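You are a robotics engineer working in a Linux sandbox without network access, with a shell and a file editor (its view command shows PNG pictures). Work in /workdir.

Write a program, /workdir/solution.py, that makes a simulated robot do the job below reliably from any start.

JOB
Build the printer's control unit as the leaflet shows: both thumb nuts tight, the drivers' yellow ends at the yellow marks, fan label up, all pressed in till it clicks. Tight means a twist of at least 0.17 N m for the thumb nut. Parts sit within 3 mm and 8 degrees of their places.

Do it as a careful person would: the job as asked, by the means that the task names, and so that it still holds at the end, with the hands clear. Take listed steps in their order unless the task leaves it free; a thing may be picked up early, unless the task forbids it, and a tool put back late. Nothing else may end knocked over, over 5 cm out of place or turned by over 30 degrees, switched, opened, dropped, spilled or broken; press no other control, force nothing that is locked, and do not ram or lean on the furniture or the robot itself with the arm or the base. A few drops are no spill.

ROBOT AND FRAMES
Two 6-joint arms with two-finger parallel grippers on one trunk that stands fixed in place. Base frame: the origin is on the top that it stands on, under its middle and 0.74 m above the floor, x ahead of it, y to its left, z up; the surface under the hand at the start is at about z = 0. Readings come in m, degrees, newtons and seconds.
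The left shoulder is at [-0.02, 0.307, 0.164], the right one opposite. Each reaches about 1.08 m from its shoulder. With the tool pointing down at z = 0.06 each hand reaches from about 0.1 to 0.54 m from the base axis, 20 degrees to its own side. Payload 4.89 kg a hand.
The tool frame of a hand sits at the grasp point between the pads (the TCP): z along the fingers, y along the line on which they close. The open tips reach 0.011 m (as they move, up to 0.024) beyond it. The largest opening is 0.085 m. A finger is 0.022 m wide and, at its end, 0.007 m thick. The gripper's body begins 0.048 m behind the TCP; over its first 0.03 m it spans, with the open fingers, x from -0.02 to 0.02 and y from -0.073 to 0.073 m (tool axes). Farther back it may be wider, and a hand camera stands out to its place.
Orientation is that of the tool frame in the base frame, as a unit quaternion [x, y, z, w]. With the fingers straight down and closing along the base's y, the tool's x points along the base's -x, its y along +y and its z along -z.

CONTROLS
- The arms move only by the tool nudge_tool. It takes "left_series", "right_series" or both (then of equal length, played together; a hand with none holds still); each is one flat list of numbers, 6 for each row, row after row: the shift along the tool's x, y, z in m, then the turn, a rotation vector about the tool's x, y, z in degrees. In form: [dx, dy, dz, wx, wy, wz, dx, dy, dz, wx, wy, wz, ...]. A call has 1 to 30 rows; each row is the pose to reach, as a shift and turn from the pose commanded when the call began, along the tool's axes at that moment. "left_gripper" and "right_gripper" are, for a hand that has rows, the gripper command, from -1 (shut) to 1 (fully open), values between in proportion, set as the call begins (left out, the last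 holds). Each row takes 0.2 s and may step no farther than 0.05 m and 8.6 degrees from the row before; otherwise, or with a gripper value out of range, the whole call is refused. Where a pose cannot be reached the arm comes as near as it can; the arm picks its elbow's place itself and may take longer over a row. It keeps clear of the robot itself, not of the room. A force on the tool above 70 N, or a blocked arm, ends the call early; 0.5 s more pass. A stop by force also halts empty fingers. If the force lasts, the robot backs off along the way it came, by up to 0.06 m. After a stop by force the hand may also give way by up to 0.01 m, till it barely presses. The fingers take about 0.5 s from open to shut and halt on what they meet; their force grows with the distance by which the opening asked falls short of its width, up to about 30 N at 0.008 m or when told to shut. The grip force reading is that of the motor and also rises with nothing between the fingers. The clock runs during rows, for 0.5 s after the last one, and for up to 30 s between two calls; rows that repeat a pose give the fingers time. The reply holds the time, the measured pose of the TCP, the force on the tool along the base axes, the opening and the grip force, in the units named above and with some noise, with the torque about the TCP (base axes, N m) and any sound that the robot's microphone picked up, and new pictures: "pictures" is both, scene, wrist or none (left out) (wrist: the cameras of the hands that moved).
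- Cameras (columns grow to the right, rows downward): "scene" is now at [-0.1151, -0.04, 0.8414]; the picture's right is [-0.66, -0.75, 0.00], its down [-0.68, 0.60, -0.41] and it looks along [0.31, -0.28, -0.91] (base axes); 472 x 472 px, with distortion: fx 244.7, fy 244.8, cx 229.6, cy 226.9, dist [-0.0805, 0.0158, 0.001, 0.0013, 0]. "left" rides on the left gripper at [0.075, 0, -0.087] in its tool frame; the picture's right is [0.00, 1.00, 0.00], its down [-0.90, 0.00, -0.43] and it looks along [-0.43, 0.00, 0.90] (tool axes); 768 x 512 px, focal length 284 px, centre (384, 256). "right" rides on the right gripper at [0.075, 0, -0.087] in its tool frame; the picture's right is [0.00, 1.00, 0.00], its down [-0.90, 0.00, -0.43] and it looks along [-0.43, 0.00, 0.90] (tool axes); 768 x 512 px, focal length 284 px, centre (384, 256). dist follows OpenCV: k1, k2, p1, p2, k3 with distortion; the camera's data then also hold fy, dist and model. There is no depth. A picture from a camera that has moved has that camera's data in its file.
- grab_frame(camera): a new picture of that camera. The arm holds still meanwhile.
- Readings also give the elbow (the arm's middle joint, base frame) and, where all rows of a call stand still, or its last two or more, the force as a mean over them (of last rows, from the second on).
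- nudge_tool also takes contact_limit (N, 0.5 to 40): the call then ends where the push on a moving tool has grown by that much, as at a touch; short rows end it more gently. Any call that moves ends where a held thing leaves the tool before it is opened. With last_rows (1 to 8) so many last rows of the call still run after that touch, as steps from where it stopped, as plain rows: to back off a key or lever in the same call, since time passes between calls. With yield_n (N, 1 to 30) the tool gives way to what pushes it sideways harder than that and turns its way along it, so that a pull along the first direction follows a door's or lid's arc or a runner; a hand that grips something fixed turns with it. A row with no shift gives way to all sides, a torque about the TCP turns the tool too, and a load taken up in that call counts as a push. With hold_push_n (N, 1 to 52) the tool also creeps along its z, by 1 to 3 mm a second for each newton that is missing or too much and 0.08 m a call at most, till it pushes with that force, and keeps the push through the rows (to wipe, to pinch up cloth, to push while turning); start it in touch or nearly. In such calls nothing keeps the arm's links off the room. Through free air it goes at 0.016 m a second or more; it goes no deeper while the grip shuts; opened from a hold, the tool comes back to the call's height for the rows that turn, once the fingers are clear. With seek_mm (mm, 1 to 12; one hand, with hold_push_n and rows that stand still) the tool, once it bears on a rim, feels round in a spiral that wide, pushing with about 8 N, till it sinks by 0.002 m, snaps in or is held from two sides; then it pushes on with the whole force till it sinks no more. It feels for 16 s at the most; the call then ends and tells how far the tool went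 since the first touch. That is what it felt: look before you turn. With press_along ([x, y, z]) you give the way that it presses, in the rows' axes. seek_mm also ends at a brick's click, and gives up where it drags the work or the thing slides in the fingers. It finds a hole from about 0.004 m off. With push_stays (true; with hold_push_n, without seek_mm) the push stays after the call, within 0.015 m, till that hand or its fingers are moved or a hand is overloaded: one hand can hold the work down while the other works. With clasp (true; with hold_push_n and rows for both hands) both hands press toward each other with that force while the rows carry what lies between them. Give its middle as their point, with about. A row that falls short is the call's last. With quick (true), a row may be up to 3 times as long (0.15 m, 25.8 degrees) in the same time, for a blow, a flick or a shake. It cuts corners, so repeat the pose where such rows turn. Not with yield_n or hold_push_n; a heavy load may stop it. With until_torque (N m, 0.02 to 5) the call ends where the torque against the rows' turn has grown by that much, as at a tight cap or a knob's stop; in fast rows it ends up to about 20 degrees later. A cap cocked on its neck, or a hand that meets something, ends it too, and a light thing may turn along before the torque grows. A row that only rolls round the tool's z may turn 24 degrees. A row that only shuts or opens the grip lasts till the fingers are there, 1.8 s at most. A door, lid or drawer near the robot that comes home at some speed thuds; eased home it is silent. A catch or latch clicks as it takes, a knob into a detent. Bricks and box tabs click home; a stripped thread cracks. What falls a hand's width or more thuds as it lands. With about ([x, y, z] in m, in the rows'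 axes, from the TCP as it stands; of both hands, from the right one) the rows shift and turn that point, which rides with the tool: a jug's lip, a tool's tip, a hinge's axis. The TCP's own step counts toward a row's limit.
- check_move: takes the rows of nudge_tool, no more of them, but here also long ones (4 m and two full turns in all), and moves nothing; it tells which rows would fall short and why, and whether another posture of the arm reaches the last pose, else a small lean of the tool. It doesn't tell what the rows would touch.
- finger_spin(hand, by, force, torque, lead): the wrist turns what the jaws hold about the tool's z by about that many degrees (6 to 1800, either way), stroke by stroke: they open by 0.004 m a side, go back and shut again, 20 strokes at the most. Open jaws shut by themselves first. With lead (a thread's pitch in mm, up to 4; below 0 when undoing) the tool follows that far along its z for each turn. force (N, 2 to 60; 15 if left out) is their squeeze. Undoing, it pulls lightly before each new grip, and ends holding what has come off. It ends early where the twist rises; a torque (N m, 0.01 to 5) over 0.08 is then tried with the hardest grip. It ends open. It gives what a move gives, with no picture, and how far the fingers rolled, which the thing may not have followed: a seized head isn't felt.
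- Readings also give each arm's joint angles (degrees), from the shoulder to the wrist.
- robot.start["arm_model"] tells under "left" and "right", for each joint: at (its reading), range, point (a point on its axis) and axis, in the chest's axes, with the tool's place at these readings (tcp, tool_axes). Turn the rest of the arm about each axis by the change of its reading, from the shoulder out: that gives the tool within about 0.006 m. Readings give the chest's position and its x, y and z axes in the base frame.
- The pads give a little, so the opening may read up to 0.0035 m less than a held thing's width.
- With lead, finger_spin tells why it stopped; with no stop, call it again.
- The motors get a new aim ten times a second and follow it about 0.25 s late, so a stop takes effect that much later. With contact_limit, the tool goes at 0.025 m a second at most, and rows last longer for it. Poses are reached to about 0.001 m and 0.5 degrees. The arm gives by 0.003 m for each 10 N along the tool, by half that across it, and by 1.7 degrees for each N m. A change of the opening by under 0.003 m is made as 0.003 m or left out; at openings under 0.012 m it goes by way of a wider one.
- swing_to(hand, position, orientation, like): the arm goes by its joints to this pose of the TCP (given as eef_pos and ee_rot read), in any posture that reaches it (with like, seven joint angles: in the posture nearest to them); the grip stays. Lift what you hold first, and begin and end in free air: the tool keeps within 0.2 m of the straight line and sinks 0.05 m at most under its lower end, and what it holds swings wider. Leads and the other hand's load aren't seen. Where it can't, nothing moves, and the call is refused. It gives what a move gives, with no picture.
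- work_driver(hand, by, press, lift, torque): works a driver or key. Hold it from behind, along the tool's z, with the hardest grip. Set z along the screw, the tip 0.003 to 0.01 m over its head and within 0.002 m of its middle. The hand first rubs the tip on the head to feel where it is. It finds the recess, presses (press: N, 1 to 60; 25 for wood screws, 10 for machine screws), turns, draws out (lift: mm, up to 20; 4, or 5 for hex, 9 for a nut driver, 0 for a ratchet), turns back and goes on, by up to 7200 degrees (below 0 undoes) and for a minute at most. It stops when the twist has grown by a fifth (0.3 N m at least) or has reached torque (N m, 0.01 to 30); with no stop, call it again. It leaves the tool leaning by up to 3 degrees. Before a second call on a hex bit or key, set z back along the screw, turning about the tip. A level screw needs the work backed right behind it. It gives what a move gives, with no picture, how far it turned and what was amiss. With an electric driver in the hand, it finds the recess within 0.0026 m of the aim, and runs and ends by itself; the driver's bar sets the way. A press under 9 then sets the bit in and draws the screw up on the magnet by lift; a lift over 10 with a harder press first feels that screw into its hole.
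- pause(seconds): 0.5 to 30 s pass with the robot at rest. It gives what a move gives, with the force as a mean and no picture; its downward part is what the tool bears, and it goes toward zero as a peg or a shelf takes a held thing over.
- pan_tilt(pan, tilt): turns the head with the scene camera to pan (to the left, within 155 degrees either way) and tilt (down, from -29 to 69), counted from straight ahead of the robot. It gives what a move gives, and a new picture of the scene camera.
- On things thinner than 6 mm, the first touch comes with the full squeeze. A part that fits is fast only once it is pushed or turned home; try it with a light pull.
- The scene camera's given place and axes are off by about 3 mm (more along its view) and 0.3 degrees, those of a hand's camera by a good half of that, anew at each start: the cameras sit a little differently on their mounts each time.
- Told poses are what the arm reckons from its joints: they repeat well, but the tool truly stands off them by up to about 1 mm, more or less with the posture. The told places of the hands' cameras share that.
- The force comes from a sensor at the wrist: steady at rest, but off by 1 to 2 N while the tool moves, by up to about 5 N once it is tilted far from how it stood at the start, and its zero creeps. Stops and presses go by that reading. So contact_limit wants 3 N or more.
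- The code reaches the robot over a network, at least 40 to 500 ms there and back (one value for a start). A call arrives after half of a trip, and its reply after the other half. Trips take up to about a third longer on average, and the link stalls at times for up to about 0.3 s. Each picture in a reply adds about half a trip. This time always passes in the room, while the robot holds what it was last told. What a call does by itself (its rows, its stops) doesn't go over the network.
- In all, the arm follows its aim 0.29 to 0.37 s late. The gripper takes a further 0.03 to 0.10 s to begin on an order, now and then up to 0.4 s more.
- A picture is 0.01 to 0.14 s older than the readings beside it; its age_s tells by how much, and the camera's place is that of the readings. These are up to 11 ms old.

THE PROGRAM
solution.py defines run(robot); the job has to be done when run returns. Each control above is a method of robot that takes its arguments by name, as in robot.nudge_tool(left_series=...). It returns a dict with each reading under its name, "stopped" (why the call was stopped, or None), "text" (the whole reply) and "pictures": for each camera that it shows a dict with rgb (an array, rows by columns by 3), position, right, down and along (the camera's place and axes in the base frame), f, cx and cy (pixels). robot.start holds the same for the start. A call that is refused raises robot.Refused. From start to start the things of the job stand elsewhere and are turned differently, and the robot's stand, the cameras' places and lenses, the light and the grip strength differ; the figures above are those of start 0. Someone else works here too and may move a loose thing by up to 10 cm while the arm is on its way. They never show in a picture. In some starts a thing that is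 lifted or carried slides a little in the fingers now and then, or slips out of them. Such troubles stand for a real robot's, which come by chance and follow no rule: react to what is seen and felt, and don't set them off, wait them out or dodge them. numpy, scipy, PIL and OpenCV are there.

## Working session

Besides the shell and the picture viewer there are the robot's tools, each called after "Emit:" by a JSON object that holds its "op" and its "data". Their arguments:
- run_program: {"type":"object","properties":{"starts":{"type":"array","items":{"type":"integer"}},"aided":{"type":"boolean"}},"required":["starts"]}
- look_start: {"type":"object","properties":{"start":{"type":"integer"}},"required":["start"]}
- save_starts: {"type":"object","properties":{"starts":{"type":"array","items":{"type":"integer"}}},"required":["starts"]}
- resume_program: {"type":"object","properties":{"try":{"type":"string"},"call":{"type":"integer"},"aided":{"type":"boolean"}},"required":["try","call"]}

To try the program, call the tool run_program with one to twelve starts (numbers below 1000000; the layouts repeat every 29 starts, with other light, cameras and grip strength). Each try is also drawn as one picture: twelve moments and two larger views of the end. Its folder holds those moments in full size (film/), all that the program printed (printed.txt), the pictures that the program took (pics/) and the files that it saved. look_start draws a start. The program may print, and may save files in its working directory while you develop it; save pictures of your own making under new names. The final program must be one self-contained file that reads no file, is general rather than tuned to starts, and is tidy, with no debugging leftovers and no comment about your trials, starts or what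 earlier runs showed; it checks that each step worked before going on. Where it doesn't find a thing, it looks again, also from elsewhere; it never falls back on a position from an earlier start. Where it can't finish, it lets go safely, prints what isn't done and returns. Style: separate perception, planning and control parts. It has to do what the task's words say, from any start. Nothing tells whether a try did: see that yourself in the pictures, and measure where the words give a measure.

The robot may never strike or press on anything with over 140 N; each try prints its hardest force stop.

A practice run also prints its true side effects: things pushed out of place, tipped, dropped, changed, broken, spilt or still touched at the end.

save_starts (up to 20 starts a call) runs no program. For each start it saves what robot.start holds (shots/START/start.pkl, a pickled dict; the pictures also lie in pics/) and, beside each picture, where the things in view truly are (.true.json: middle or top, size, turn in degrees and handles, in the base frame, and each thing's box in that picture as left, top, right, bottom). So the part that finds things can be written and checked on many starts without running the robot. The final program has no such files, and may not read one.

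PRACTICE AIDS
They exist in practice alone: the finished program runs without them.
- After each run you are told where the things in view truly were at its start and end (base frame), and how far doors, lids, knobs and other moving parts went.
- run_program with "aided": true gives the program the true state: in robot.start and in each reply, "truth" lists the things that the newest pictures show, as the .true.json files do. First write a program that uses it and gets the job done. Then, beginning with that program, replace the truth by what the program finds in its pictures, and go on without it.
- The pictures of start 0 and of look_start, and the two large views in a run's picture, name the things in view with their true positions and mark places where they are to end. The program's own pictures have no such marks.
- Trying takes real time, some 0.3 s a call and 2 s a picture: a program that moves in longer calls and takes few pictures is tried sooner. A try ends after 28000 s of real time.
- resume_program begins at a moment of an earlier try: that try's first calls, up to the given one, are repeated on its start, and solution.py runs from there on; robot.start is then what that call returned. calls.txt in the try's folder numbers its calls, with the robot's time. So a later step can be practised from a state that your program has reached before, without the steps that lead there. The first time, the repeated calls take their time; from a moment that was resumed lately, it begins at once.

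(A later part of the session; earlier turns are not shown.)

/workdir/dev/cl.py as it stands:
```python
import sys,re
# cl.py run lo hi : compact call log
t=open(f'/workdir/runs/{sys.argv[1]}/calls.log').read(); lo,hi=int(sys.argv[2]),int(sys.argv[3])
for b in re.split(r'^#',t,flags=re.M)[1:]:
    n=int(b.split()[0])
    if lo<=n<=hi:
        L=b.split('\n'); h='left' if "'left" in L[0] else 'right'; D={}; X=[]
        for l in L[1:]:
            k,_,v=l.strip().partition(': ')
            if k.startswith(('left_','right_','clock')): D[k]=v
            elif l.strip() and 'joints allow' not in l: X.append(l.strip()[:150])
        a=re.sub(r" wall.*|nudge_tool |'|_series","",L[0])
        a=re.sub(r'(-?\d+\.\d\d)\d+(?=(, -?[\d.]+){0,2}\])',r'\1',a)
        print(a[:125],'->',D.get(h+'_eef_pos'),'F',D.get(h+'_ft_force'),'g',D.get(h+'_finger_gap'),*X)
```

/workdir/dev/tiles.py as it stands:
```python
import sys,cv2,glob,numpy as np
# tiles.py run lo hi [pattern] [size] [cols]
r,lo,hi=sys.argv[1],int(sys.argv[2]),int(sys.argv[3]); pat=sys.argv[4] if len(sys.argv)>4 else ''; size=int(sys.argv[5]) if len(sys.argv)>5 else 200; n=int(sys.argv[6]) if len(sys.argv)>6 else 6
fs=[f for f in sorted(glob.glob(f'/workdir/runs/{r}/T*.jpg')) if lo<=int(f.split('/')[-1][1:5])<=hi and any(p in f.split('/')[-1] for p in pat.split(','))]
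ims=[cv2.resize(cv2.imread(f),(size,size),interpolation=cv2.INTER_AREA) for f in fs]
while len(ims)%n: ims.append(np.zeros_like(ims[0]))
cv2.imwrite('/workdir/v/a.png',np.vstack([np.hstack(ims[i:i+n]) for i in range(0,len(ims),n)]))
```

View /workdir/v/a.png

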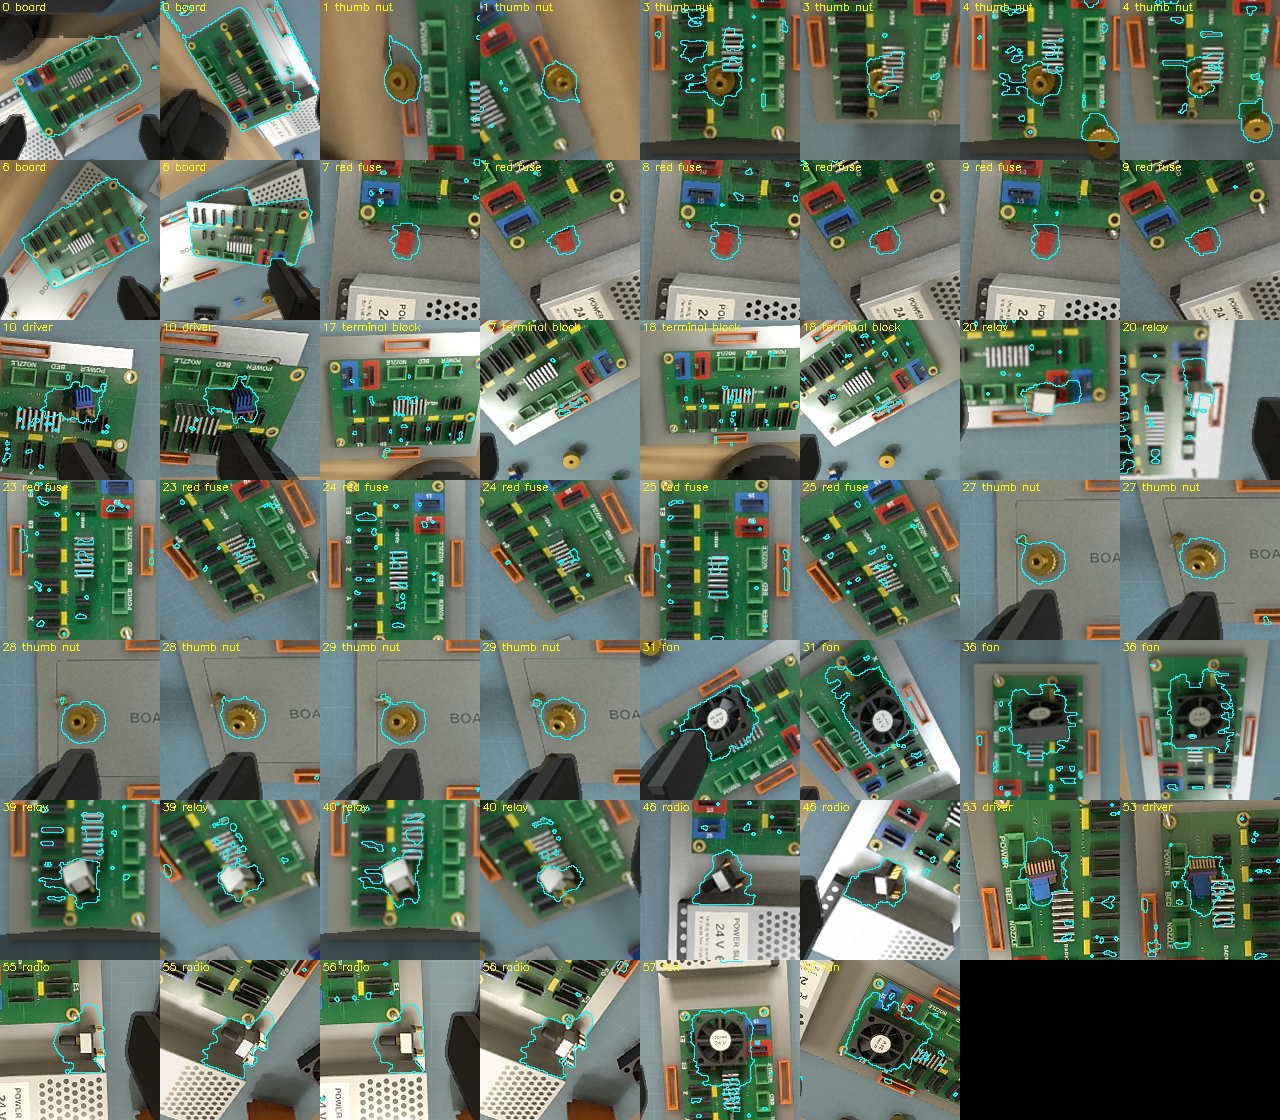

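```bash
cd /workdir; sed 's/array//g; s/  */ /g' runs/027_start204/log.txt | cut -c1-200 | sed -n 14,36p; python dev/tiles.py 027_start204 64 84 stray,unit,hand 330 4; python dev/cl.py 027_start204 68 83 | cut -c1-220
```

```text
[45 177s] TROUBLE the left arm did not get there (stopped in row 17 (left hand): the held thing left the tool; the commanded pose is now the measured one) ['insert', 'carry', 'travel', 'cross', 'fly',
[60 225s] refit chassis True 0.65 [-1.1 1.5 1. ] [0. 0. 0.1] z 0.0 0.4s
[60 225s] survey [ 0.2729 -0.0857 0. ] 85 ['fan bridge', 'fuse stand'] 57s
[64 234s] stray board (([ 0.2774, -0.0356, 0.0408]), ([0.05, 0.07, 1. ]), [('control board', [-2.4, -11.4, 5.2], 15)]) 65s
[64 234s] plan board left final lean 5 0 w 16.0 area 323 [ 0.2682 -0.1355] 0.7s
[72 279s] picked 0.0161
[73 282s] inhand board NONE 0.07 [0. 0. 0.] [0. 0. 0.]
[73 282s] refit chassis True 0.0 [0. 0. 0.] [0. 0. 0.] z 0.0 0.0s
[74 288s] inhand board NONE 0.07 [0. 0. 0.] [0. 0. 0.]
[74 288s] refit chassis True 0.76 [ 1.1 -0.3 0. ] [ 0. 0. -0.] z 0.0 0.6s
[76 299s] feed board True short 0.0 calls 1 [-0.9 -1.2 -0.2] [-0.7 0.8 0.5] tool [ 0.9 -1.2 0. ]
[78 302s] press [8] calls 1 click False moved [-0.3 0.6 -0.6] gap 0.0161
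[78 302s] let_go board foot z 11.0 F [-0.4 -1.6 5.6]
[80 306s] result True
[80 306s] ===== red fuse
[83 313s] examine red fu L0.80 A0.79 B1.00 OK [0.3167 0.2236 0.0025] [1. 0. 0.] [0. 1. 1.] [6.7 0. 0. ] [('blade fuse', [0.3, 0.4, 0.5], 90)]
[83 313s] plan red fuse left table lean 0 0 w 18.8 area 51 [0.2758 0.2152] 2.1s
[85 319s] see red fu L0.88 A0.65 B1.00 OK [0.3175 0.2235 0.0025] [1. 0. 0.] [ 0. 0.4 -0.8] [0.1 0. 0. ] [('blade fuse', [-0.5, 0.5, 0.5], 90)]
[89 327s] picked 0.0191
[100 352s] stray red fuse (([ 0.2862, -0.0433, 0.0104]), ([ 0.99, 0.03, -0.12]), [('blade fuse', [6.8, -1.7, -1.4], 90)]) 22s
[100 352s] NOPLAN red fuse [ 0.2862 -0.0433 0.0104] 0.4s
[100 352s] NOPLAN red fuse [ 0.2862 -0.0433 0.0104] 0.4s
[101 358s] examine red fu L0.71 A-0.50 B0.70 NO [0.3517 0.1124 0.0143] [0. 0. 1.] [1.3 1.1 0. ] [0. 0. 0.1] []
68 {left: 11 rows [0.156, -0.3491, 0.2033, 0.00, -0.13, -49.22], quick: True, left_gripper: 1.0, pictures: wrist} -> [0.282, -0.0364, 0.1035] F [-0.5, 0.1, 0.0] g 0.0851
69 {left: 3 rows [0.0038, -0.0058, -0.0351, -4.17, -2.91, -0.05], quick: True, left_gripper: -0.43529411764705883} -> [0.2848, -0.0423, 0.1395] F [-0.9, -0.2, -0.9] g 0.0244
70 {left: 17 rows [0.0003, -0.0003, 0.0753, 0.00, 0.10, 0.00], contact_limit: 8} -> [0.2828, -0.0374, 0.0642] F [0.1, -0.7, 3.3] g 0.0244
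71 {left: 1 rows [0.0, 0.0, 0.0, 0.0, 0.0, 0.0], left_gripper: -1.0} -> [0.2826, -0.0375, 0.0651] F [0.3, -3.2, 3.8] g 0.0165
72 {left: 3 rows [-0.001, 0.0015, -0.0199, 0.0, 0.0, 0.0]} -> [0.2824, -0.0364, 0.084] F [-0.5, -0.9, -1.3] g 0.0161
73 {left: 7 rows [0.0864, -0.0423, -0.0163, 3.45, 3.93, -27.42], quick: True, pictures: wrist} -> [0.272, -0.1338, 0.0926] F [-0.8, -1.1, -0.5] g 0.0161
74 {left: 5 rows [-0.0002, 0.0003, 0.0193, -0.04, 0.08, -0.05], contact_limit: 8, pictures: wrist} -> [0.2718, -0.1333, 0.0732] F [-0.7, -0.5, -0.5] g 0.0161
75 {left: 3 rows [-0.0011, -0.0001, 0.0052, -0.04, 0.08, -0.03], contact_limit: 8} -> [0.2718, -0.1326, 0.069] F [-0.8, -0.7, 2.8] g 0.0161
76 {left: 17 rows [-0.0002, 0.0, 0.0194, 0.0, 0.0, 0.0], contact_limit: 4} -> [0.2726, -0.1327, 0.0515] F [-0.1, -1.7, 4.5] g 0.0161
77 {left: 3 rows [-0.0, 0.0, 0.0031, -0.0, -0.0, 0.0]} -> [0.2725, -0.1324, 0.0509] F [-0.6, -1.4, 11.2] g 0.0161
78 {left: 1 rows [-0.0003, 0.0001, -0.0025, -0.16, -0.15, -0.00]} -> [0.2723, -0.1321, 0.0509] F [-0.4, -1.6, 5.6] g 0.0161
79 {left: 1 rows [0.0, 0.0, 0.0, 0.0, 0.0, 0.0], left_gripper: -0.5035294117647059} -> [0.2724, -0.1317, 0.0483] F [-0.4, -0.3, 0.7] g 0.0211
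80 {left: 8 rows [0.0, 0.0, -0.075, 0.0, 0.0, 0.0]} -> [0.2724, -0.1316, 0.123] F [-0.3, -0.9, -0.6] g 0.0211
81 {left: 5 rows [-0.0635, 0.0038, -0.0458, 1.20, 24.65, -5.42], quick: True, left_gripper: 1.0, pictures: wrist} -> [0.274, -0.0681, 0.169] F [0.1, -0.8, 0.8] g 0.0847
82 {left: 6 rows [0.05, 0.0236, 0.0308, -6.67, -24.29, 29.68], quick: True, left_gripper: 1.0, pictures: wrist} -> [0.251, -0.1261, 0.162] F [0.2, -0.3, 0.6] g 0.0847
83 {left: 10 rows [-0.3374, 0.1607, 0.0964, 0.17, 0.15, -89.94], quick: True, left_gripper: 1.0, pictures: wrist} -> [0.2793, 0.2456, 0.0652] F [-0.5, -1.8, 0.0] g 0.0847
```

View /workdir/v/a.png

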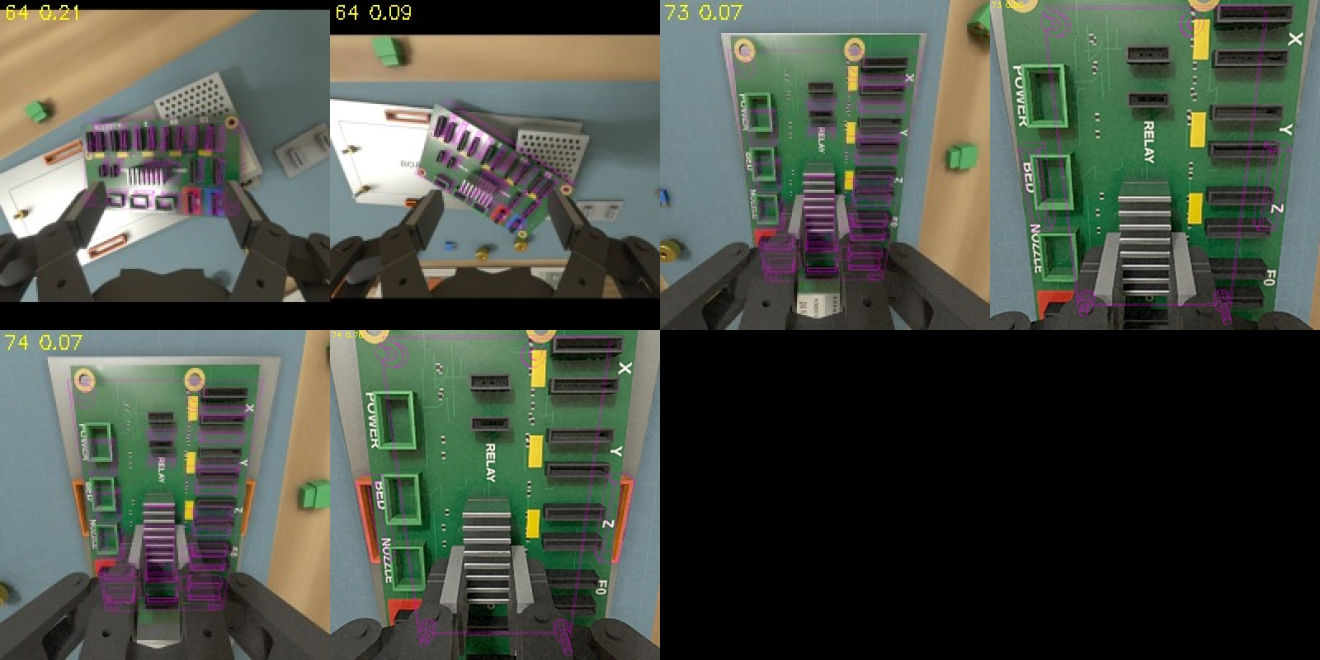

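```bash
cd /workdir; ls src dev | head -120; wc -l src/*; cat src/42_stray*
```

```text
dev:
L.sh
base.py
board.pkl
board2.pkl
build.sh
c103_018.pkl
c103_019.pkl
cache
cache_old
chassis.pkl
cl.py
dbg.py
ed.py
guard.py
keep_solution.py
kin_test.py
lg.sh
lib.py
models0.py
off.py
opt.py
oracle2.pkl
rp.py
st.py
t1.py
t10.py
t100.py
t101.py
t102.py
t103.py
t104.py
t105.py
t106.py
t107.py
t108.py
t109.py
t11.py
t110.py
t111.py
t112.py
t113.py
t114.py
t12.py
t120.py
t121.py
t122.py
t123.py
t124.py
t125.py
t126.py
t127.py
t128.py
t129.py
t13.py
t130.py
t14.py
t15.py
t16.py
t2.py
t20.py
t21.py
t22.py
t23.py
t23b.py
t24.py
t25.py
t26.py
t27.py
t28.py
t29.py
t3.py
t30.py
t31.py
t32.py
t33.py
t34.py
t35.py
t36.py
t37.py
t38.py
t4.py
t40.py
t41.py
t42.py
t43.py
t44.out
t44.py
t45.py
t5.py
t50.py
t51.py
t52.py
t53.py
t54.py
t55.py
t56.py
t57.out
t57.py
t58.py
t59.py
t6.py
t60.py
t61.py
t62.py
t63.py
t7.py
t70.py
t71.py
t72.py
t73.py
t74.py
t75.py
t76.py
t77.py
t78.py
t79.py
t8.py
t80.py
t81.py
   142 src/10_geometry.py
   402 src/20_models.py
   254 src/30_fit.py
    27 src/32_camera.py
   176 src/34_colour.py
   140 src/38_survey.py
   149 src/40_scene.py
    73 src/42_stray.py
   441 src/50_planning.py
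   213 src/60_control.py
   272 src/70_skills.py
   134 src/80_job.py
  2423 total


# =============================================================================
# Perception: a part that has fallen on the unit
# =============================================================================

def differences(image, earlier, region):
    """The pixels of a region in which an image differs from an earlier one of nearly the same view."""
    new, old = (np.log(blur(np.float32(rgb), 0.9) + 25) for rgb in (image, earlier))
    warp = np.eye(2, 3, dtype=np.float32)
    with contextlib.suppress(cv2.error):
        _, warp = cv2.findTransformECC(new.mean(2), old.mean(2), warp.copy(), cv2.MOTION_EUCLIDEAN,
                                       (cv2.TERM_CRITERIA_COUNT, 25, 0), np.uint8(region), 5)
    old = cv2.warpAffine(old, warp, old.shape[1::-1], flags=cv2.INTER_LINEAR | cv2.WARP_INVERSE_MAP)
    old += np.median((new - old)[region], 0)
    excess = np.maximum(cv2.erode(old, disc(1)) - new, new - cv2.dilate(old, disc(1))).max(2)
    changed = cv2.morphologyEx(np.uint8(region & (excess > 0.1)), cv2.MORPH_CLOSE, disc(2))
    return cv2.morphologyEx(changed, cv2.MORPH_OPEN, disc(1)) > 0


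class Change(Colouring):
    """A picture of the unit, in which only what is new since an earlier one speaks for a part."""

    def __init__(self, picture, earlier, base):
        super().__init__(picture)
        region = picture.covered_by(base.kind.shape, base.frame, 25) & picture.usable & earlier.usable
        self.changed = differences(picture.rgb, earlier.rgb, region) & ~self.bare()
        self.colours += len(self.tones) * ~self.changed

    def evidence(self, material):
        odds = super().evidence(material)
        new, old = (odds + 0.7, np.minimum(odds, 0) - 0.5) if material in MATERIAL_COLOURS else (0 * odds - 0.7, 0 * odds)
        return np.append(new * self.is_real, old * self.is_real)


def centre_of_change(kind, changes):
    """The point that the largest changed patch of each picture shows; None if they are too small for a part."""
    normal, pull, sizes = np.zeros((3, 3)), np.zeros(3), np.sort(kind.shape.high - kind.shape.low)
    for change in changes:
        picture = change.picture
        labels, _ = ndimage.label(cv2.morphologyEx(np.uint8(change.changed), cv2.MORPH_CLOSE, disc(4)))
        patch = max(ndimage.value_indices(labels, ignore_value=0).values(), key=lambda cells: len(cells[0]), default=[[]])
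        if len(patch[0]) * (picture.eye[2, 3] / picture.focal) ** 2 < 0.35 * sizes[0] * sizes[1]:
            return None
        ray = unit(picture.rays(np.mean(patch, 1)[::-1]))
        across = np.eye(3) - np.outer(ray, ray)
        normal, pull = normal + across, pull + across @ picture.eye[:3, 3]
    centre = np.linalg.solve(normal, pull)
    return centre if -20 * MM < centre[2] < 0.12 else None


def fit_stray(kind, changes, pictures, centre):
    """The pose of a part that lies anyhow near a point: searched by the changes, then fitted to close pictures."""
    def score(frame, shifts):
        return sum(change.scores(kind.shape, frame, shifts) for change in changes)

    rotations = [turn(2, yaw * DEG) @ rest[:3, :3] for rest in kind.rests for yaw in range(0, 360, 10)]
    if not kind.is_large:
        rotations += list(Rotation.random(600, 0).as_matrix())
    shifts = (np.moveaxis(np.indices((7, 7, 7)), 0, -1).reshape(-1, 3) - 3) * (0.1, 0.1, 0.16) * min(kind.shape.radius, 0.05)
    options = []
    for rotation in rotations:
        frame = pose(centre - rotation @ kind.shape.centre, rotation)
        scores = score(frame, shifts)
        options.append((scores.max(), shifted(frame, shifts[np.argmax(scores)])))
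    options.sort(key=lambda option: -option[0])
    guesses = []
    for _, frame in options[:120]:
        if all(angle_between(kind.nearest_twin(frame, other), other) > 30 * DEG for other in guesses):
            guesses.append(frame)
    twists, views = freedoms(np.eye(3), (4, 4, 4), (15, 15, 15)), pictures + [change.picture for change in changes]
    fits = [fit_pose(kind.marks, views, guess, twists, (4, 2, 1) if kind.is_large else (2, 1)) for guess in guesses[:12]]
    return max(fits, key=lambda fit: fit[1] + 0.4 * score(fit[0], np.zeros((1, 3)))[0] / abs(options[0][0]))[0]
```

```bash
cd /workdir; cat src/80_job*
```

```text
# =============================================================================
# The job: the leaflet's steps, one after the other
# =============================================================================

class Task:
    """One step of the leaflet. After any trouble it looks the table over anew and tries again."""
    ATTEMPTS, TRANSFERS, REHEARSALS = 8, 9, 16

    def __init__(self, cell, step):
        self.cell, self.scene, self.step, self.kind = cell, cell.scene, step, step.kind
        self.failures, self.misses, self.is_fast, self.watch = Counter(), 0, False, None

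    def carry_out(self):
        """Tells whether the part is in its place and fast."""
        for attempt in range(self.ATTEMPTS):
            try:
                if attempt or self.scene.unit is None:
                    self.look_round()
                self.watch = self.watch or Watch(self.cell)
                for _ in range(self.TRANSFERS):
                    if self.step in self.scene.done:
                        self.secure()
                        return True
                    self.move_on()
            except Trouble as trouble:
                print(f'{self.kind.name}: {trouble}')
        return False

    def look_round(self):
        self.cell.free_hands()
        self.cell.survey()
        if self.watch and self.step not in self.scene.done and (stray := self.watch.stray(self.kind)):
            self.scene.loose.append(stray)

    def plan(self):
        """The planner and transfer for some part of the kind, and what the part is bound for."""
        stand = next(self.cell.things_like(STAND), None) if self.kind in FUSES else None
        for thing in self.cell.things_like(self.kind):
            base, offsets = (stand, HOLDERS) if stand and not thing.raised else (self.scene.unit, [self.step.seat])
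            seats, failed = [base.seat(offset) for offset in offsets], [key for key, n in self.failures.items() if n > 1]
            planners = [TransferPlanner(self.cell.arms, self.scene, thing, seats, margin) for margin in (WIDE, NARROW)]
            for shunned, planner in itertools.product([failed, []] if failed else [[]], planners):
                if transfer := planner.next_transfer(shunned):
                    return planner, transfer, base
        self.misses += 1
        if self.misses == 2 and self.kind not in (BRIDGE, FAN):
            self.shift_bridge()
        raise Trouble(f'no {self.kind.name} is in sight and within reach')

    def shift_bridge(self):
        """Set the loose bridge down elsewhere, as the part may lie under it."""
        seats = [self.scene.unit.seat(step.seat) for step in LEAFLET if step.kind is BRIDGE]
        for bridge in itertools.islice(self.cell.things_like(BRIDGE), 1):
            planner = TransferPlanner(self.cell.arms, self.scene, bridge, seats, WIDE)
            if (transfer := planner.out_of_the_way()) and self.cell.pick(planner, transfer):
                self.cell.set_down(transfer.target)

    def move_on(self):
        """Pick the part up and put it on the table, in the fuse stand or in its seat."""
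        for _ in range(self.REHEARSALS):
            planner, transfer, base = self.plan()
            goals = [place @ transfer.grasp.frame for place in (planner.thing.frame, transfer.target)]
            if transfer.arm.rehearse(goals, planner.whole_terrain, planner.margin):
                break
        offset = inverse(base.frame) @ transfer.target
        if transfer.final and base.kind is STAND and not self.cell.measure(base, offset, 0.15):
            raise Trouble('the fuse stand is not where it seemed to be')
        self.failures[transfer.key] += 1
        if self.cell.pick(planner, transfer):
            if not transfer.final:
                self.cell.set_down(transfer.target)
            elif base is self.scene.unit:
                self.seat_part(offset)
            else:
                self.cell.insert(base, offset)
                self.cell.let_go(SIDE_ROOM)
                self.scene.loose.append(Thing(self.kind, base.seat(offset), raised=True))
        self.failures[transfer.key] -= 1

    def seat_part(self, offset):
        cell, hold, arm = self.cell, self.cell.hold, self.cell.hold.arm
        short = cell.insert(self.scene.unit, offset)
        if self.kind is BOARD:
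            arm.press([8])
            self.is_fast = True
        elif self.kind is not NUT and not short:
            arm.press([16, 26, 36, 44])
            if not arm.clicked and not hold.is_walled():
                raise Trouble(f'the {self.kind.name} is not in its opening')
        self.scene.tick_off(self.step)
        if self.kind is NUT:
            cell.hold = None
            self.is_fast = arm.spin(NUT_TORQUE, NUT_LEAD)
            arm.line(backed_off(arm.aim, NUT))
        else:
            self.is_fast |= arm.clicked
            cell.let_go(RELEASE_ROOM)

    def secure(self):
        """Make sure that a part in its seat is fast: a nut tight and down, any other part pressed home."""
        if self.is_fast and self.kind is not NUT:
            return
        arm, tool = self.cell.bear_on(self.step)
        if tool is None:
            self.scene.take_back()
            raise Trouble(f'the {self.kind.name} is not in its seat')
        if self.kind is not NUT:
            arm.clicked = False
            arm.press([24, 36, 48], widen=self.kind.fit.spread > 0)
            self.is_fast = True
        height = arm.tool[2, 3] - tool[2, 3]
        arm.line(shifted(tool, UP * 20 * MM))
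        if (arm.clicked and self.kind is not NUT) or (self.is_fast and height < 2 * MM):
            return
        self.is_fast = False
        if self.kind is not NUT:
            self.scene.take_back()
            raise Trouble(f'the {self.kind.name} does not go home')
        arm.grip(34 * MM)
        arm.reach(shifted(tool, UP * (height + NUT.fit.floor - NUT.fit.top - 1.5 * MM)))
        self.is_fast = arm.spin(NUT_TORQUE, NUT_LEAD)
        raise Trouble('the thumb nut has to be checked again')


def run(robot):
    cell = Cell(robot)
    undone = list(itertools.dropwhile(lambda step: Task(cell, step).carry_out(), LEAFLET))
    try:
        cell.free_hands()
    except Trouble as trouble:
        print(f'The hands may not be clear: {trouble}')
    print('Not done: ' + ', '.join(step.kind.name for step in undone) if undone else 'The control unit is built.')
```

```bash
cd /workdir; cat src/70_skills*
```

```text
# =============================================================================
# Control: looking, picking, placing and fastening
# =============================================================================

NUT_TORQUE, NUT_LEAD = 0.23, 0.8 * MM
PROBES = sorted(itertools.product(np.arange(-3, 4) * 0.7 * MM, np.arange(-2, 3) * 0.7 * MM),
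                key=lambda offset: np.hypot(offset[0], 1.4 * offset[1]))[:23]


class Hold:
    """A part in a hand; `frame` is its pose in the tool frame."""

    def __init__(self, arm, thing, grasp):
        self.arm, self.thing, self.kind, self.grasp, self.up = arm, thing, thing.kind, grasp, arm.tool[2, :3]
        miss = inverse(arm.tool) @ thing.frame @ grasp.frame
        centred = pose(miss[:3, 3] * (1, 0, 1), turn(1, np.arctan2(miss[0, 2], miss[0, 0])))
        self.frame = self.expected = centred @ inverse(grasp.frame)

    def points(self):
        return apply(self.frame, edge_points(self.kind.shape, 12 * MM))

    def tool_for(self, place, lift=0.0):
        return shifted(place, UP * lift) @ inverse(self.frame)

    def height_over(self, place):
        return (self.arm.tool @ self.frame)[2, 3] - place[2, 3]

    def has_slid(self):
        return distance(self.frame, self.expected) > 2.5 * MM or angle_between(self.frame, self.expected) > 0.1 * DEG

    def check(self):
        width = self.grasp.width
        if not max(0 if self.grasp.rough else width - 3.5 * MM, 1 * MM) < self.arm.gap < width + 2.5 * MM:
            raise Trouble(f'the {self.kind.name} is not in the fingers as it should be')

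    def look(self):
        """Measure how the part sits in the fingers; returns the picture without it."""
        picture = self.arm.picture()
        guess = self.frame if self.has_slid() else self.expected
        frame = fit_in_hand(self.kind, Colouring(picture), self.arm.tool, guess, self.up)
        if frame is not None:
            self.frame = frame
        return picture.without(self.kind.shape, self.arm.tool @ self.frame)

    def carry(self, place, terrain):
        """Bring the part over a place and take a picture there."""
        over = terrain.lifted(self.tool_for(place), hand_points(self.arm.gap, self.points()))
        self.arm.travel(over, terrain, load=self.points(), look=True)

    def is_walled(self):
        """Whether the part resists a small shift sideways, as it does in its opening."""
        arm, start, force = self.arm, self.arm.aim, self.arm.force
        arm.follow([start @ pose((0, 2 * MM, 0))] * 2, pressing=True)
        resistance = (arm.force - force) @ start[:3, 1]
        arm.line(start)
        return resistance < -2.5

    def is_in(self, seat):
        """Whether the part has got past the rim of its opening."""
        if self.arm.clicked:
            return True
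        excess = self.height_over(seat) - self.kind.fit.catch
        return excess < 0 if abs(excess) > (4 if self.has_slid() else 0.8) * MM else self.is_walled()

    def feel_round(self, tap):
        """Tap on the rim all round till the part sinks; tells whether it did."""
        arm, rim = self.arm, self.arm.tool
        across = rim[:3, 1]
        for x, y in PROBES:
            over = shifted(rim, x * np.cross(UP, across) + y * across + UP * MM)
            arm.follow([at_height(arm.aim, over[2, 3])] * 2 + [over] * 2
                       + paced([over, shifted(over, -UP * (tap + MM))], 1.8 * MM), pressing=True)
            self.check()
            if arm.clicked or arm.tool[2, 3] < rim[2, 3] - 1.6 * MM:
                return True
        arm.line(shifted(rim, UP * 2 * MM))
        return False

    def feed(self, seat, short, tap):
        """Lower the part into its opening, at most to `short` above its seat."""
        for _ in range(3):
            if not self.arm.clicked:
                self.arm.touch_down(self.tool_for(seat, short or -2.5 * MM)[2, 3])
            self.check()
            if self.is_in(seat):
                return True
            if not self.feel_round(tap):
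                break
        return False


class Cell:
    """Both arms at the table, with what is known of it."""
    SURVEY_OFFSETS = np.array([(0, 0, 0), (-35, 45, 0), (-15, -45, -20), (-55, 0, 20)]) * MM

    def __init__(self, robot):
        self.arms = left, right = Arm(robot, 'left'), Arm(robot, 'right')
        left.other, right.other = right, left
        self.scene = Scene([arm.chain.shoulder for arm in self.arms])
        self.offsets, self.hold = itertools.cycle(self.SURVEY_OFFSETS), None

    def survey(self):
        """Look the whole table over, each time from other places."""
        terrain, offset, pictures = self.scene.terrain(), next(self.offsets), []
        for name, tool in SURVEY_VIEWS:
            arm = next(arm for arm in self.arms if arm.name == name)
            view = terrain.lifted(shifted(tool, offset), hand_points(FULL_GAP))
            if arm.can_travel(view, terrain):
                arm.travel(view, terrain, gap=FULL_GAP, look=True)
                pictures.append(arm.picture())
        if not self.scene.remap(pictures):
            raise Trouble('the chassis is not in sight')
        self.measure(self.scene.unit, BOARD_ON_CHASSIS, 0.2)

    def measure(self, base, offset, reach):
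        """Look closely at a place on the unit or the stand; tells whether it is there."""
        _, picture = next(self.looks_at(base.seat(offset)[:3, 3], reach))
        return base.refit(picture, offset)

    def looks_at(self, point, reach):
        """(arm, picture) from about this far above a point, and then from a second side."""
        terrain, avoid = self.scene.terrain(), None
        for _ in range(2):
            views = itertools.islice(views_of(point, reach, self.arms, terrain, avoid), 12)
            arm, tool = next(((arm, tool) for arm, tool in views if arm.can_travel(tool, terrain)), (None, None))
            if arm is None:
                raise Trouble('no camera gets a view')
            arm.travel(tool, terrain, gap=FULL_GAP, look=True)
            picture = arm.picture()
            avoid = picture.eye[:3, 3]
            yield arm, picture

    def examine(self, thing):
        """Look closely at a thing, from a second side if in doubt; tells whether it is there."""
        colourings = []
        for _, picture in self.looks_at(thing.centre, thing.kind.viewing_distance):
            colourings.append(self.scene.learn(picture))
            sighting = thing.relocate(colourings, 14 * MM, trust=0)
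            if sighting.is_convincing or sighting.worth < 1:
                break
        return sighting.is_convincing

    def things_like(self, kind):
        """The things of a kind: those that are known, then those that a close look confirms."""
        yield from reversed(self.scene.known(kind))
        for thing in self.scene.suspects(kind):
            if self.examine(thing):
                self.scene.add(thing)
                yield thing

    def pick(self, planner, transfer):
        """Take a part after a last look; False if it lies otherwise than was planned for."""
        thing, arm, grasp, terrain = planner.thing, transfer.arm, transfer.grasp, self.scene.terrain()
        planned, gap = thing.frame, grasp.width + 2 * SIDE_ROOM
        arm.travel(lookout(planned @ grasp.frame, terrain), terrain, gap=FULL_GAP, look=True)
        if not (thing.stray or thing.relocate([self.scene.learn(arm.picture())], 8 * MM, trust=0.15).is_convincing):
            if not self.examine(thing):
                raise Trouble(f'the {thing.kind.name} is not where it was')
        tool = thing.frame @ grasp.frame
        if (distance(planned, thing.frame) > 15 * MM or angle_between(planned, thing.frame) > 20 * DEG
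                or planned[2, :3] @ thing.frame[2, :3] < np.cos(3 * DEG) or planner.room(arm, tool, gap) < -1 * MM):
            return False
        arm.travel(backed_off(tool, thing.kind), terrain, gap=gap)
        arm.creep(tool)
        arm.grip(0)
        hold = Hold(arm, thing, grasp)
        hold.check()
        self.hold = hold
        self.scene.loose.remove(thing)
        arm.line(shifted(arm.aim, UP * 20 * MM))
        hold.check()
        return True

    def let_go(self, room):
        arm, kind = self.hold.arm, self.hold.kind
        arm.grip(min(arm.gap + 2 * room, FULL_GAP))
        self.hold = None
        arm.line(backed_off(arm.aim, kind))

    def set_down(self, place):
        """Put the held part on the table."""
        hold = self.hold
        hold.carry(place, self.scene.terrain())
        self.scene.learn(hold.look())
        doubt = (6 if hold.has_slid() or hold.grasp.rough else 3) * MM
        hold.arm.reach(hold.tool_for(place, doubt))
        hold.arm.touch_down(hold.tool_for(place, -doubt)[2, 3])
        self.let_go(SIDE_ROOM)
        self.scene.loose.append(Thing(hold.kind, hold.kind.settled(place)))

    def insert(self, base, offset):
        """Bring the held part into an opening of the unit or the stand, by what the hand camera sees of
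        both and then by touch. Returns how far the fingers have to keep it from going home."""
        hold, arm, kind = self.hold, self.hold.arm, self.hold.kind
        hold.carry(base.seat(offset), self.scene.terrain())
        for height, from_afar in ((9 * MM, True), (3.5 * MM, False), (3.5 * MM, False)):
            hold.check()
            if base.kind is STAND:  # the fingers hide much of it
                base.refit(hold.look(), offset, least=0.7)
            elif not base.refit(hold.look(), offset) and from_afar:
                raise Trouble('the chassis is not where it was')
            seat, terrain = base.seat(offset), self.scene.terrain()
            short = max(-terrain.room_at_work(hold.tool_for(seat), hold.grasp.width + 2 * RELEASE_ROOM), 0)
            if short > allowed_shortfall(kind) + 1.5 * MM or arm.chain.solve(hold.tool_for(seat)) is None:
                raise Trouble(f'the {kind.name} has slid too far in the fingers')
            short = min(short, allowed_shortfall(kind)) if short > 1 * MM else 0
            arm.reach(hold.tool_for(seat, kind.fit.travel + height + 2 * MM * hold.has_slid()), look=from_afar)
            arm.clicked = False
            if not from_afar and hold.feed(seat, short, LIGHT_TAP if base.kind is STAND else kind.fit.tap):
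                return short
        raise Trouble(f'the {kind.name} does not go in')

    def bear_on(self, step):
        """Set the fingertips on a part in its seat. Returns the arm and how high the part stands over
        its seat; None if the fingers meet nothing."""
        kind, seat, terrain = step.kind, self.scene.unit.seat(step.seat), self.scene.terrain()
        arms = sorted(self.arms, key=lambda arm: arm.is_parked())
        presses = ((arm, tool) for margin in (WIDE, NARROW)
                   for arm, tool in TransferPlanner(arms, self.scene, Thing(kind, seat), [seat], margin).presses()
                   if arm.can_travel(tool, terrain) and arm.rehearse([tool], terrain, margin))
        arm, tool = next(presses, (None, None))
        if arm is None:
            raise Trouble(f'no hand gets on top of the {kind.name}')
        arm.travel(shifted(tool, UP * 25 * MM), terrain, gap=kind.fit.spread)
        arm.reach(shifted(tool, UP * (kind.fit.travel + 2 * MM)))
        return arm, tool if arm.touch_down(tool[2, 3] - 4 * MM) else None

    def put_aside(self):
        """Put the held part down in the open, turned as it was picked up."""
        hold, terrain = self.hold, self.scene.terrain()
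        planner = TransferPlanner(self.arms, self.scene, hold.thing, [hold.thing.frame], NARROW)
        places = itertools.islice(planner.open_places(hold.arm, hold.grasp), 20)
        hold.frame = hold.expected
        places = (place for place in places if hold.arm.can_travel(hold.tool_for(place), terrain, hold.points()))
        self.set_down(next(places, hold.thing.frame))

    def free_hands(self):
        """Put down what a hand holds, and lift the hands clear."""
        if self.hold and self.hold.arm.gap > 1 * MM:
            self.hold.arm.back_out(UP)
            self.put_aside()
        self.hold = None
        for arm in self.arms:
            if arm.tool[2, 3] < 0.12:
                arm.grip(min(arm.gap + 2 * RELEASE_ROOM, FULL_GAP))
                arm.back_out(-arm.aim[:3, 2])
            clear = arm.aim.copy()
            clear[0, 3], clear[2, 3] = min(clear[0, 3], 0.55), max(clear[2, 3], 0.17)
            if distance(clear, arm.aim) > 5 * MM and arm.chain.solve(clear) is not None:
                arm.line(clear, 20 * MM)


class Watch:
    """Two views of the unit from before a step, by which a part is found that falls on it."""

    def __init__(self, cell):
        self.cell, base = cell, cell.scene.unit
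        self.views = [(arm, inverse(base.frame) @ arm.aim, picture) for arm, picture in cell.looks_at(base.centre, 0.26)]

    def stray(self, kind):
        """The part that has come to lie on the unit, or None."""
        base, terrain, changes = self.cell.scene.unit, self.cell.scene.terrain(), []
        for arm, offset, earlier in self.views:
            arm.travel(base.frame @ offset, terrain, gap=FULL_GAP, look=True)
            changes.append(Change(arm.picture(), earlier, base))
        centre = centre_of_change(kind, changes)
        if centre is None:
            return None
        pictures = [picture for _, picture in self.cell.looks_at(centre, kind.viewing_distance)]
        return Thing(kind, fit_stray(kind, changes, pictures, centre), stray=True)
```

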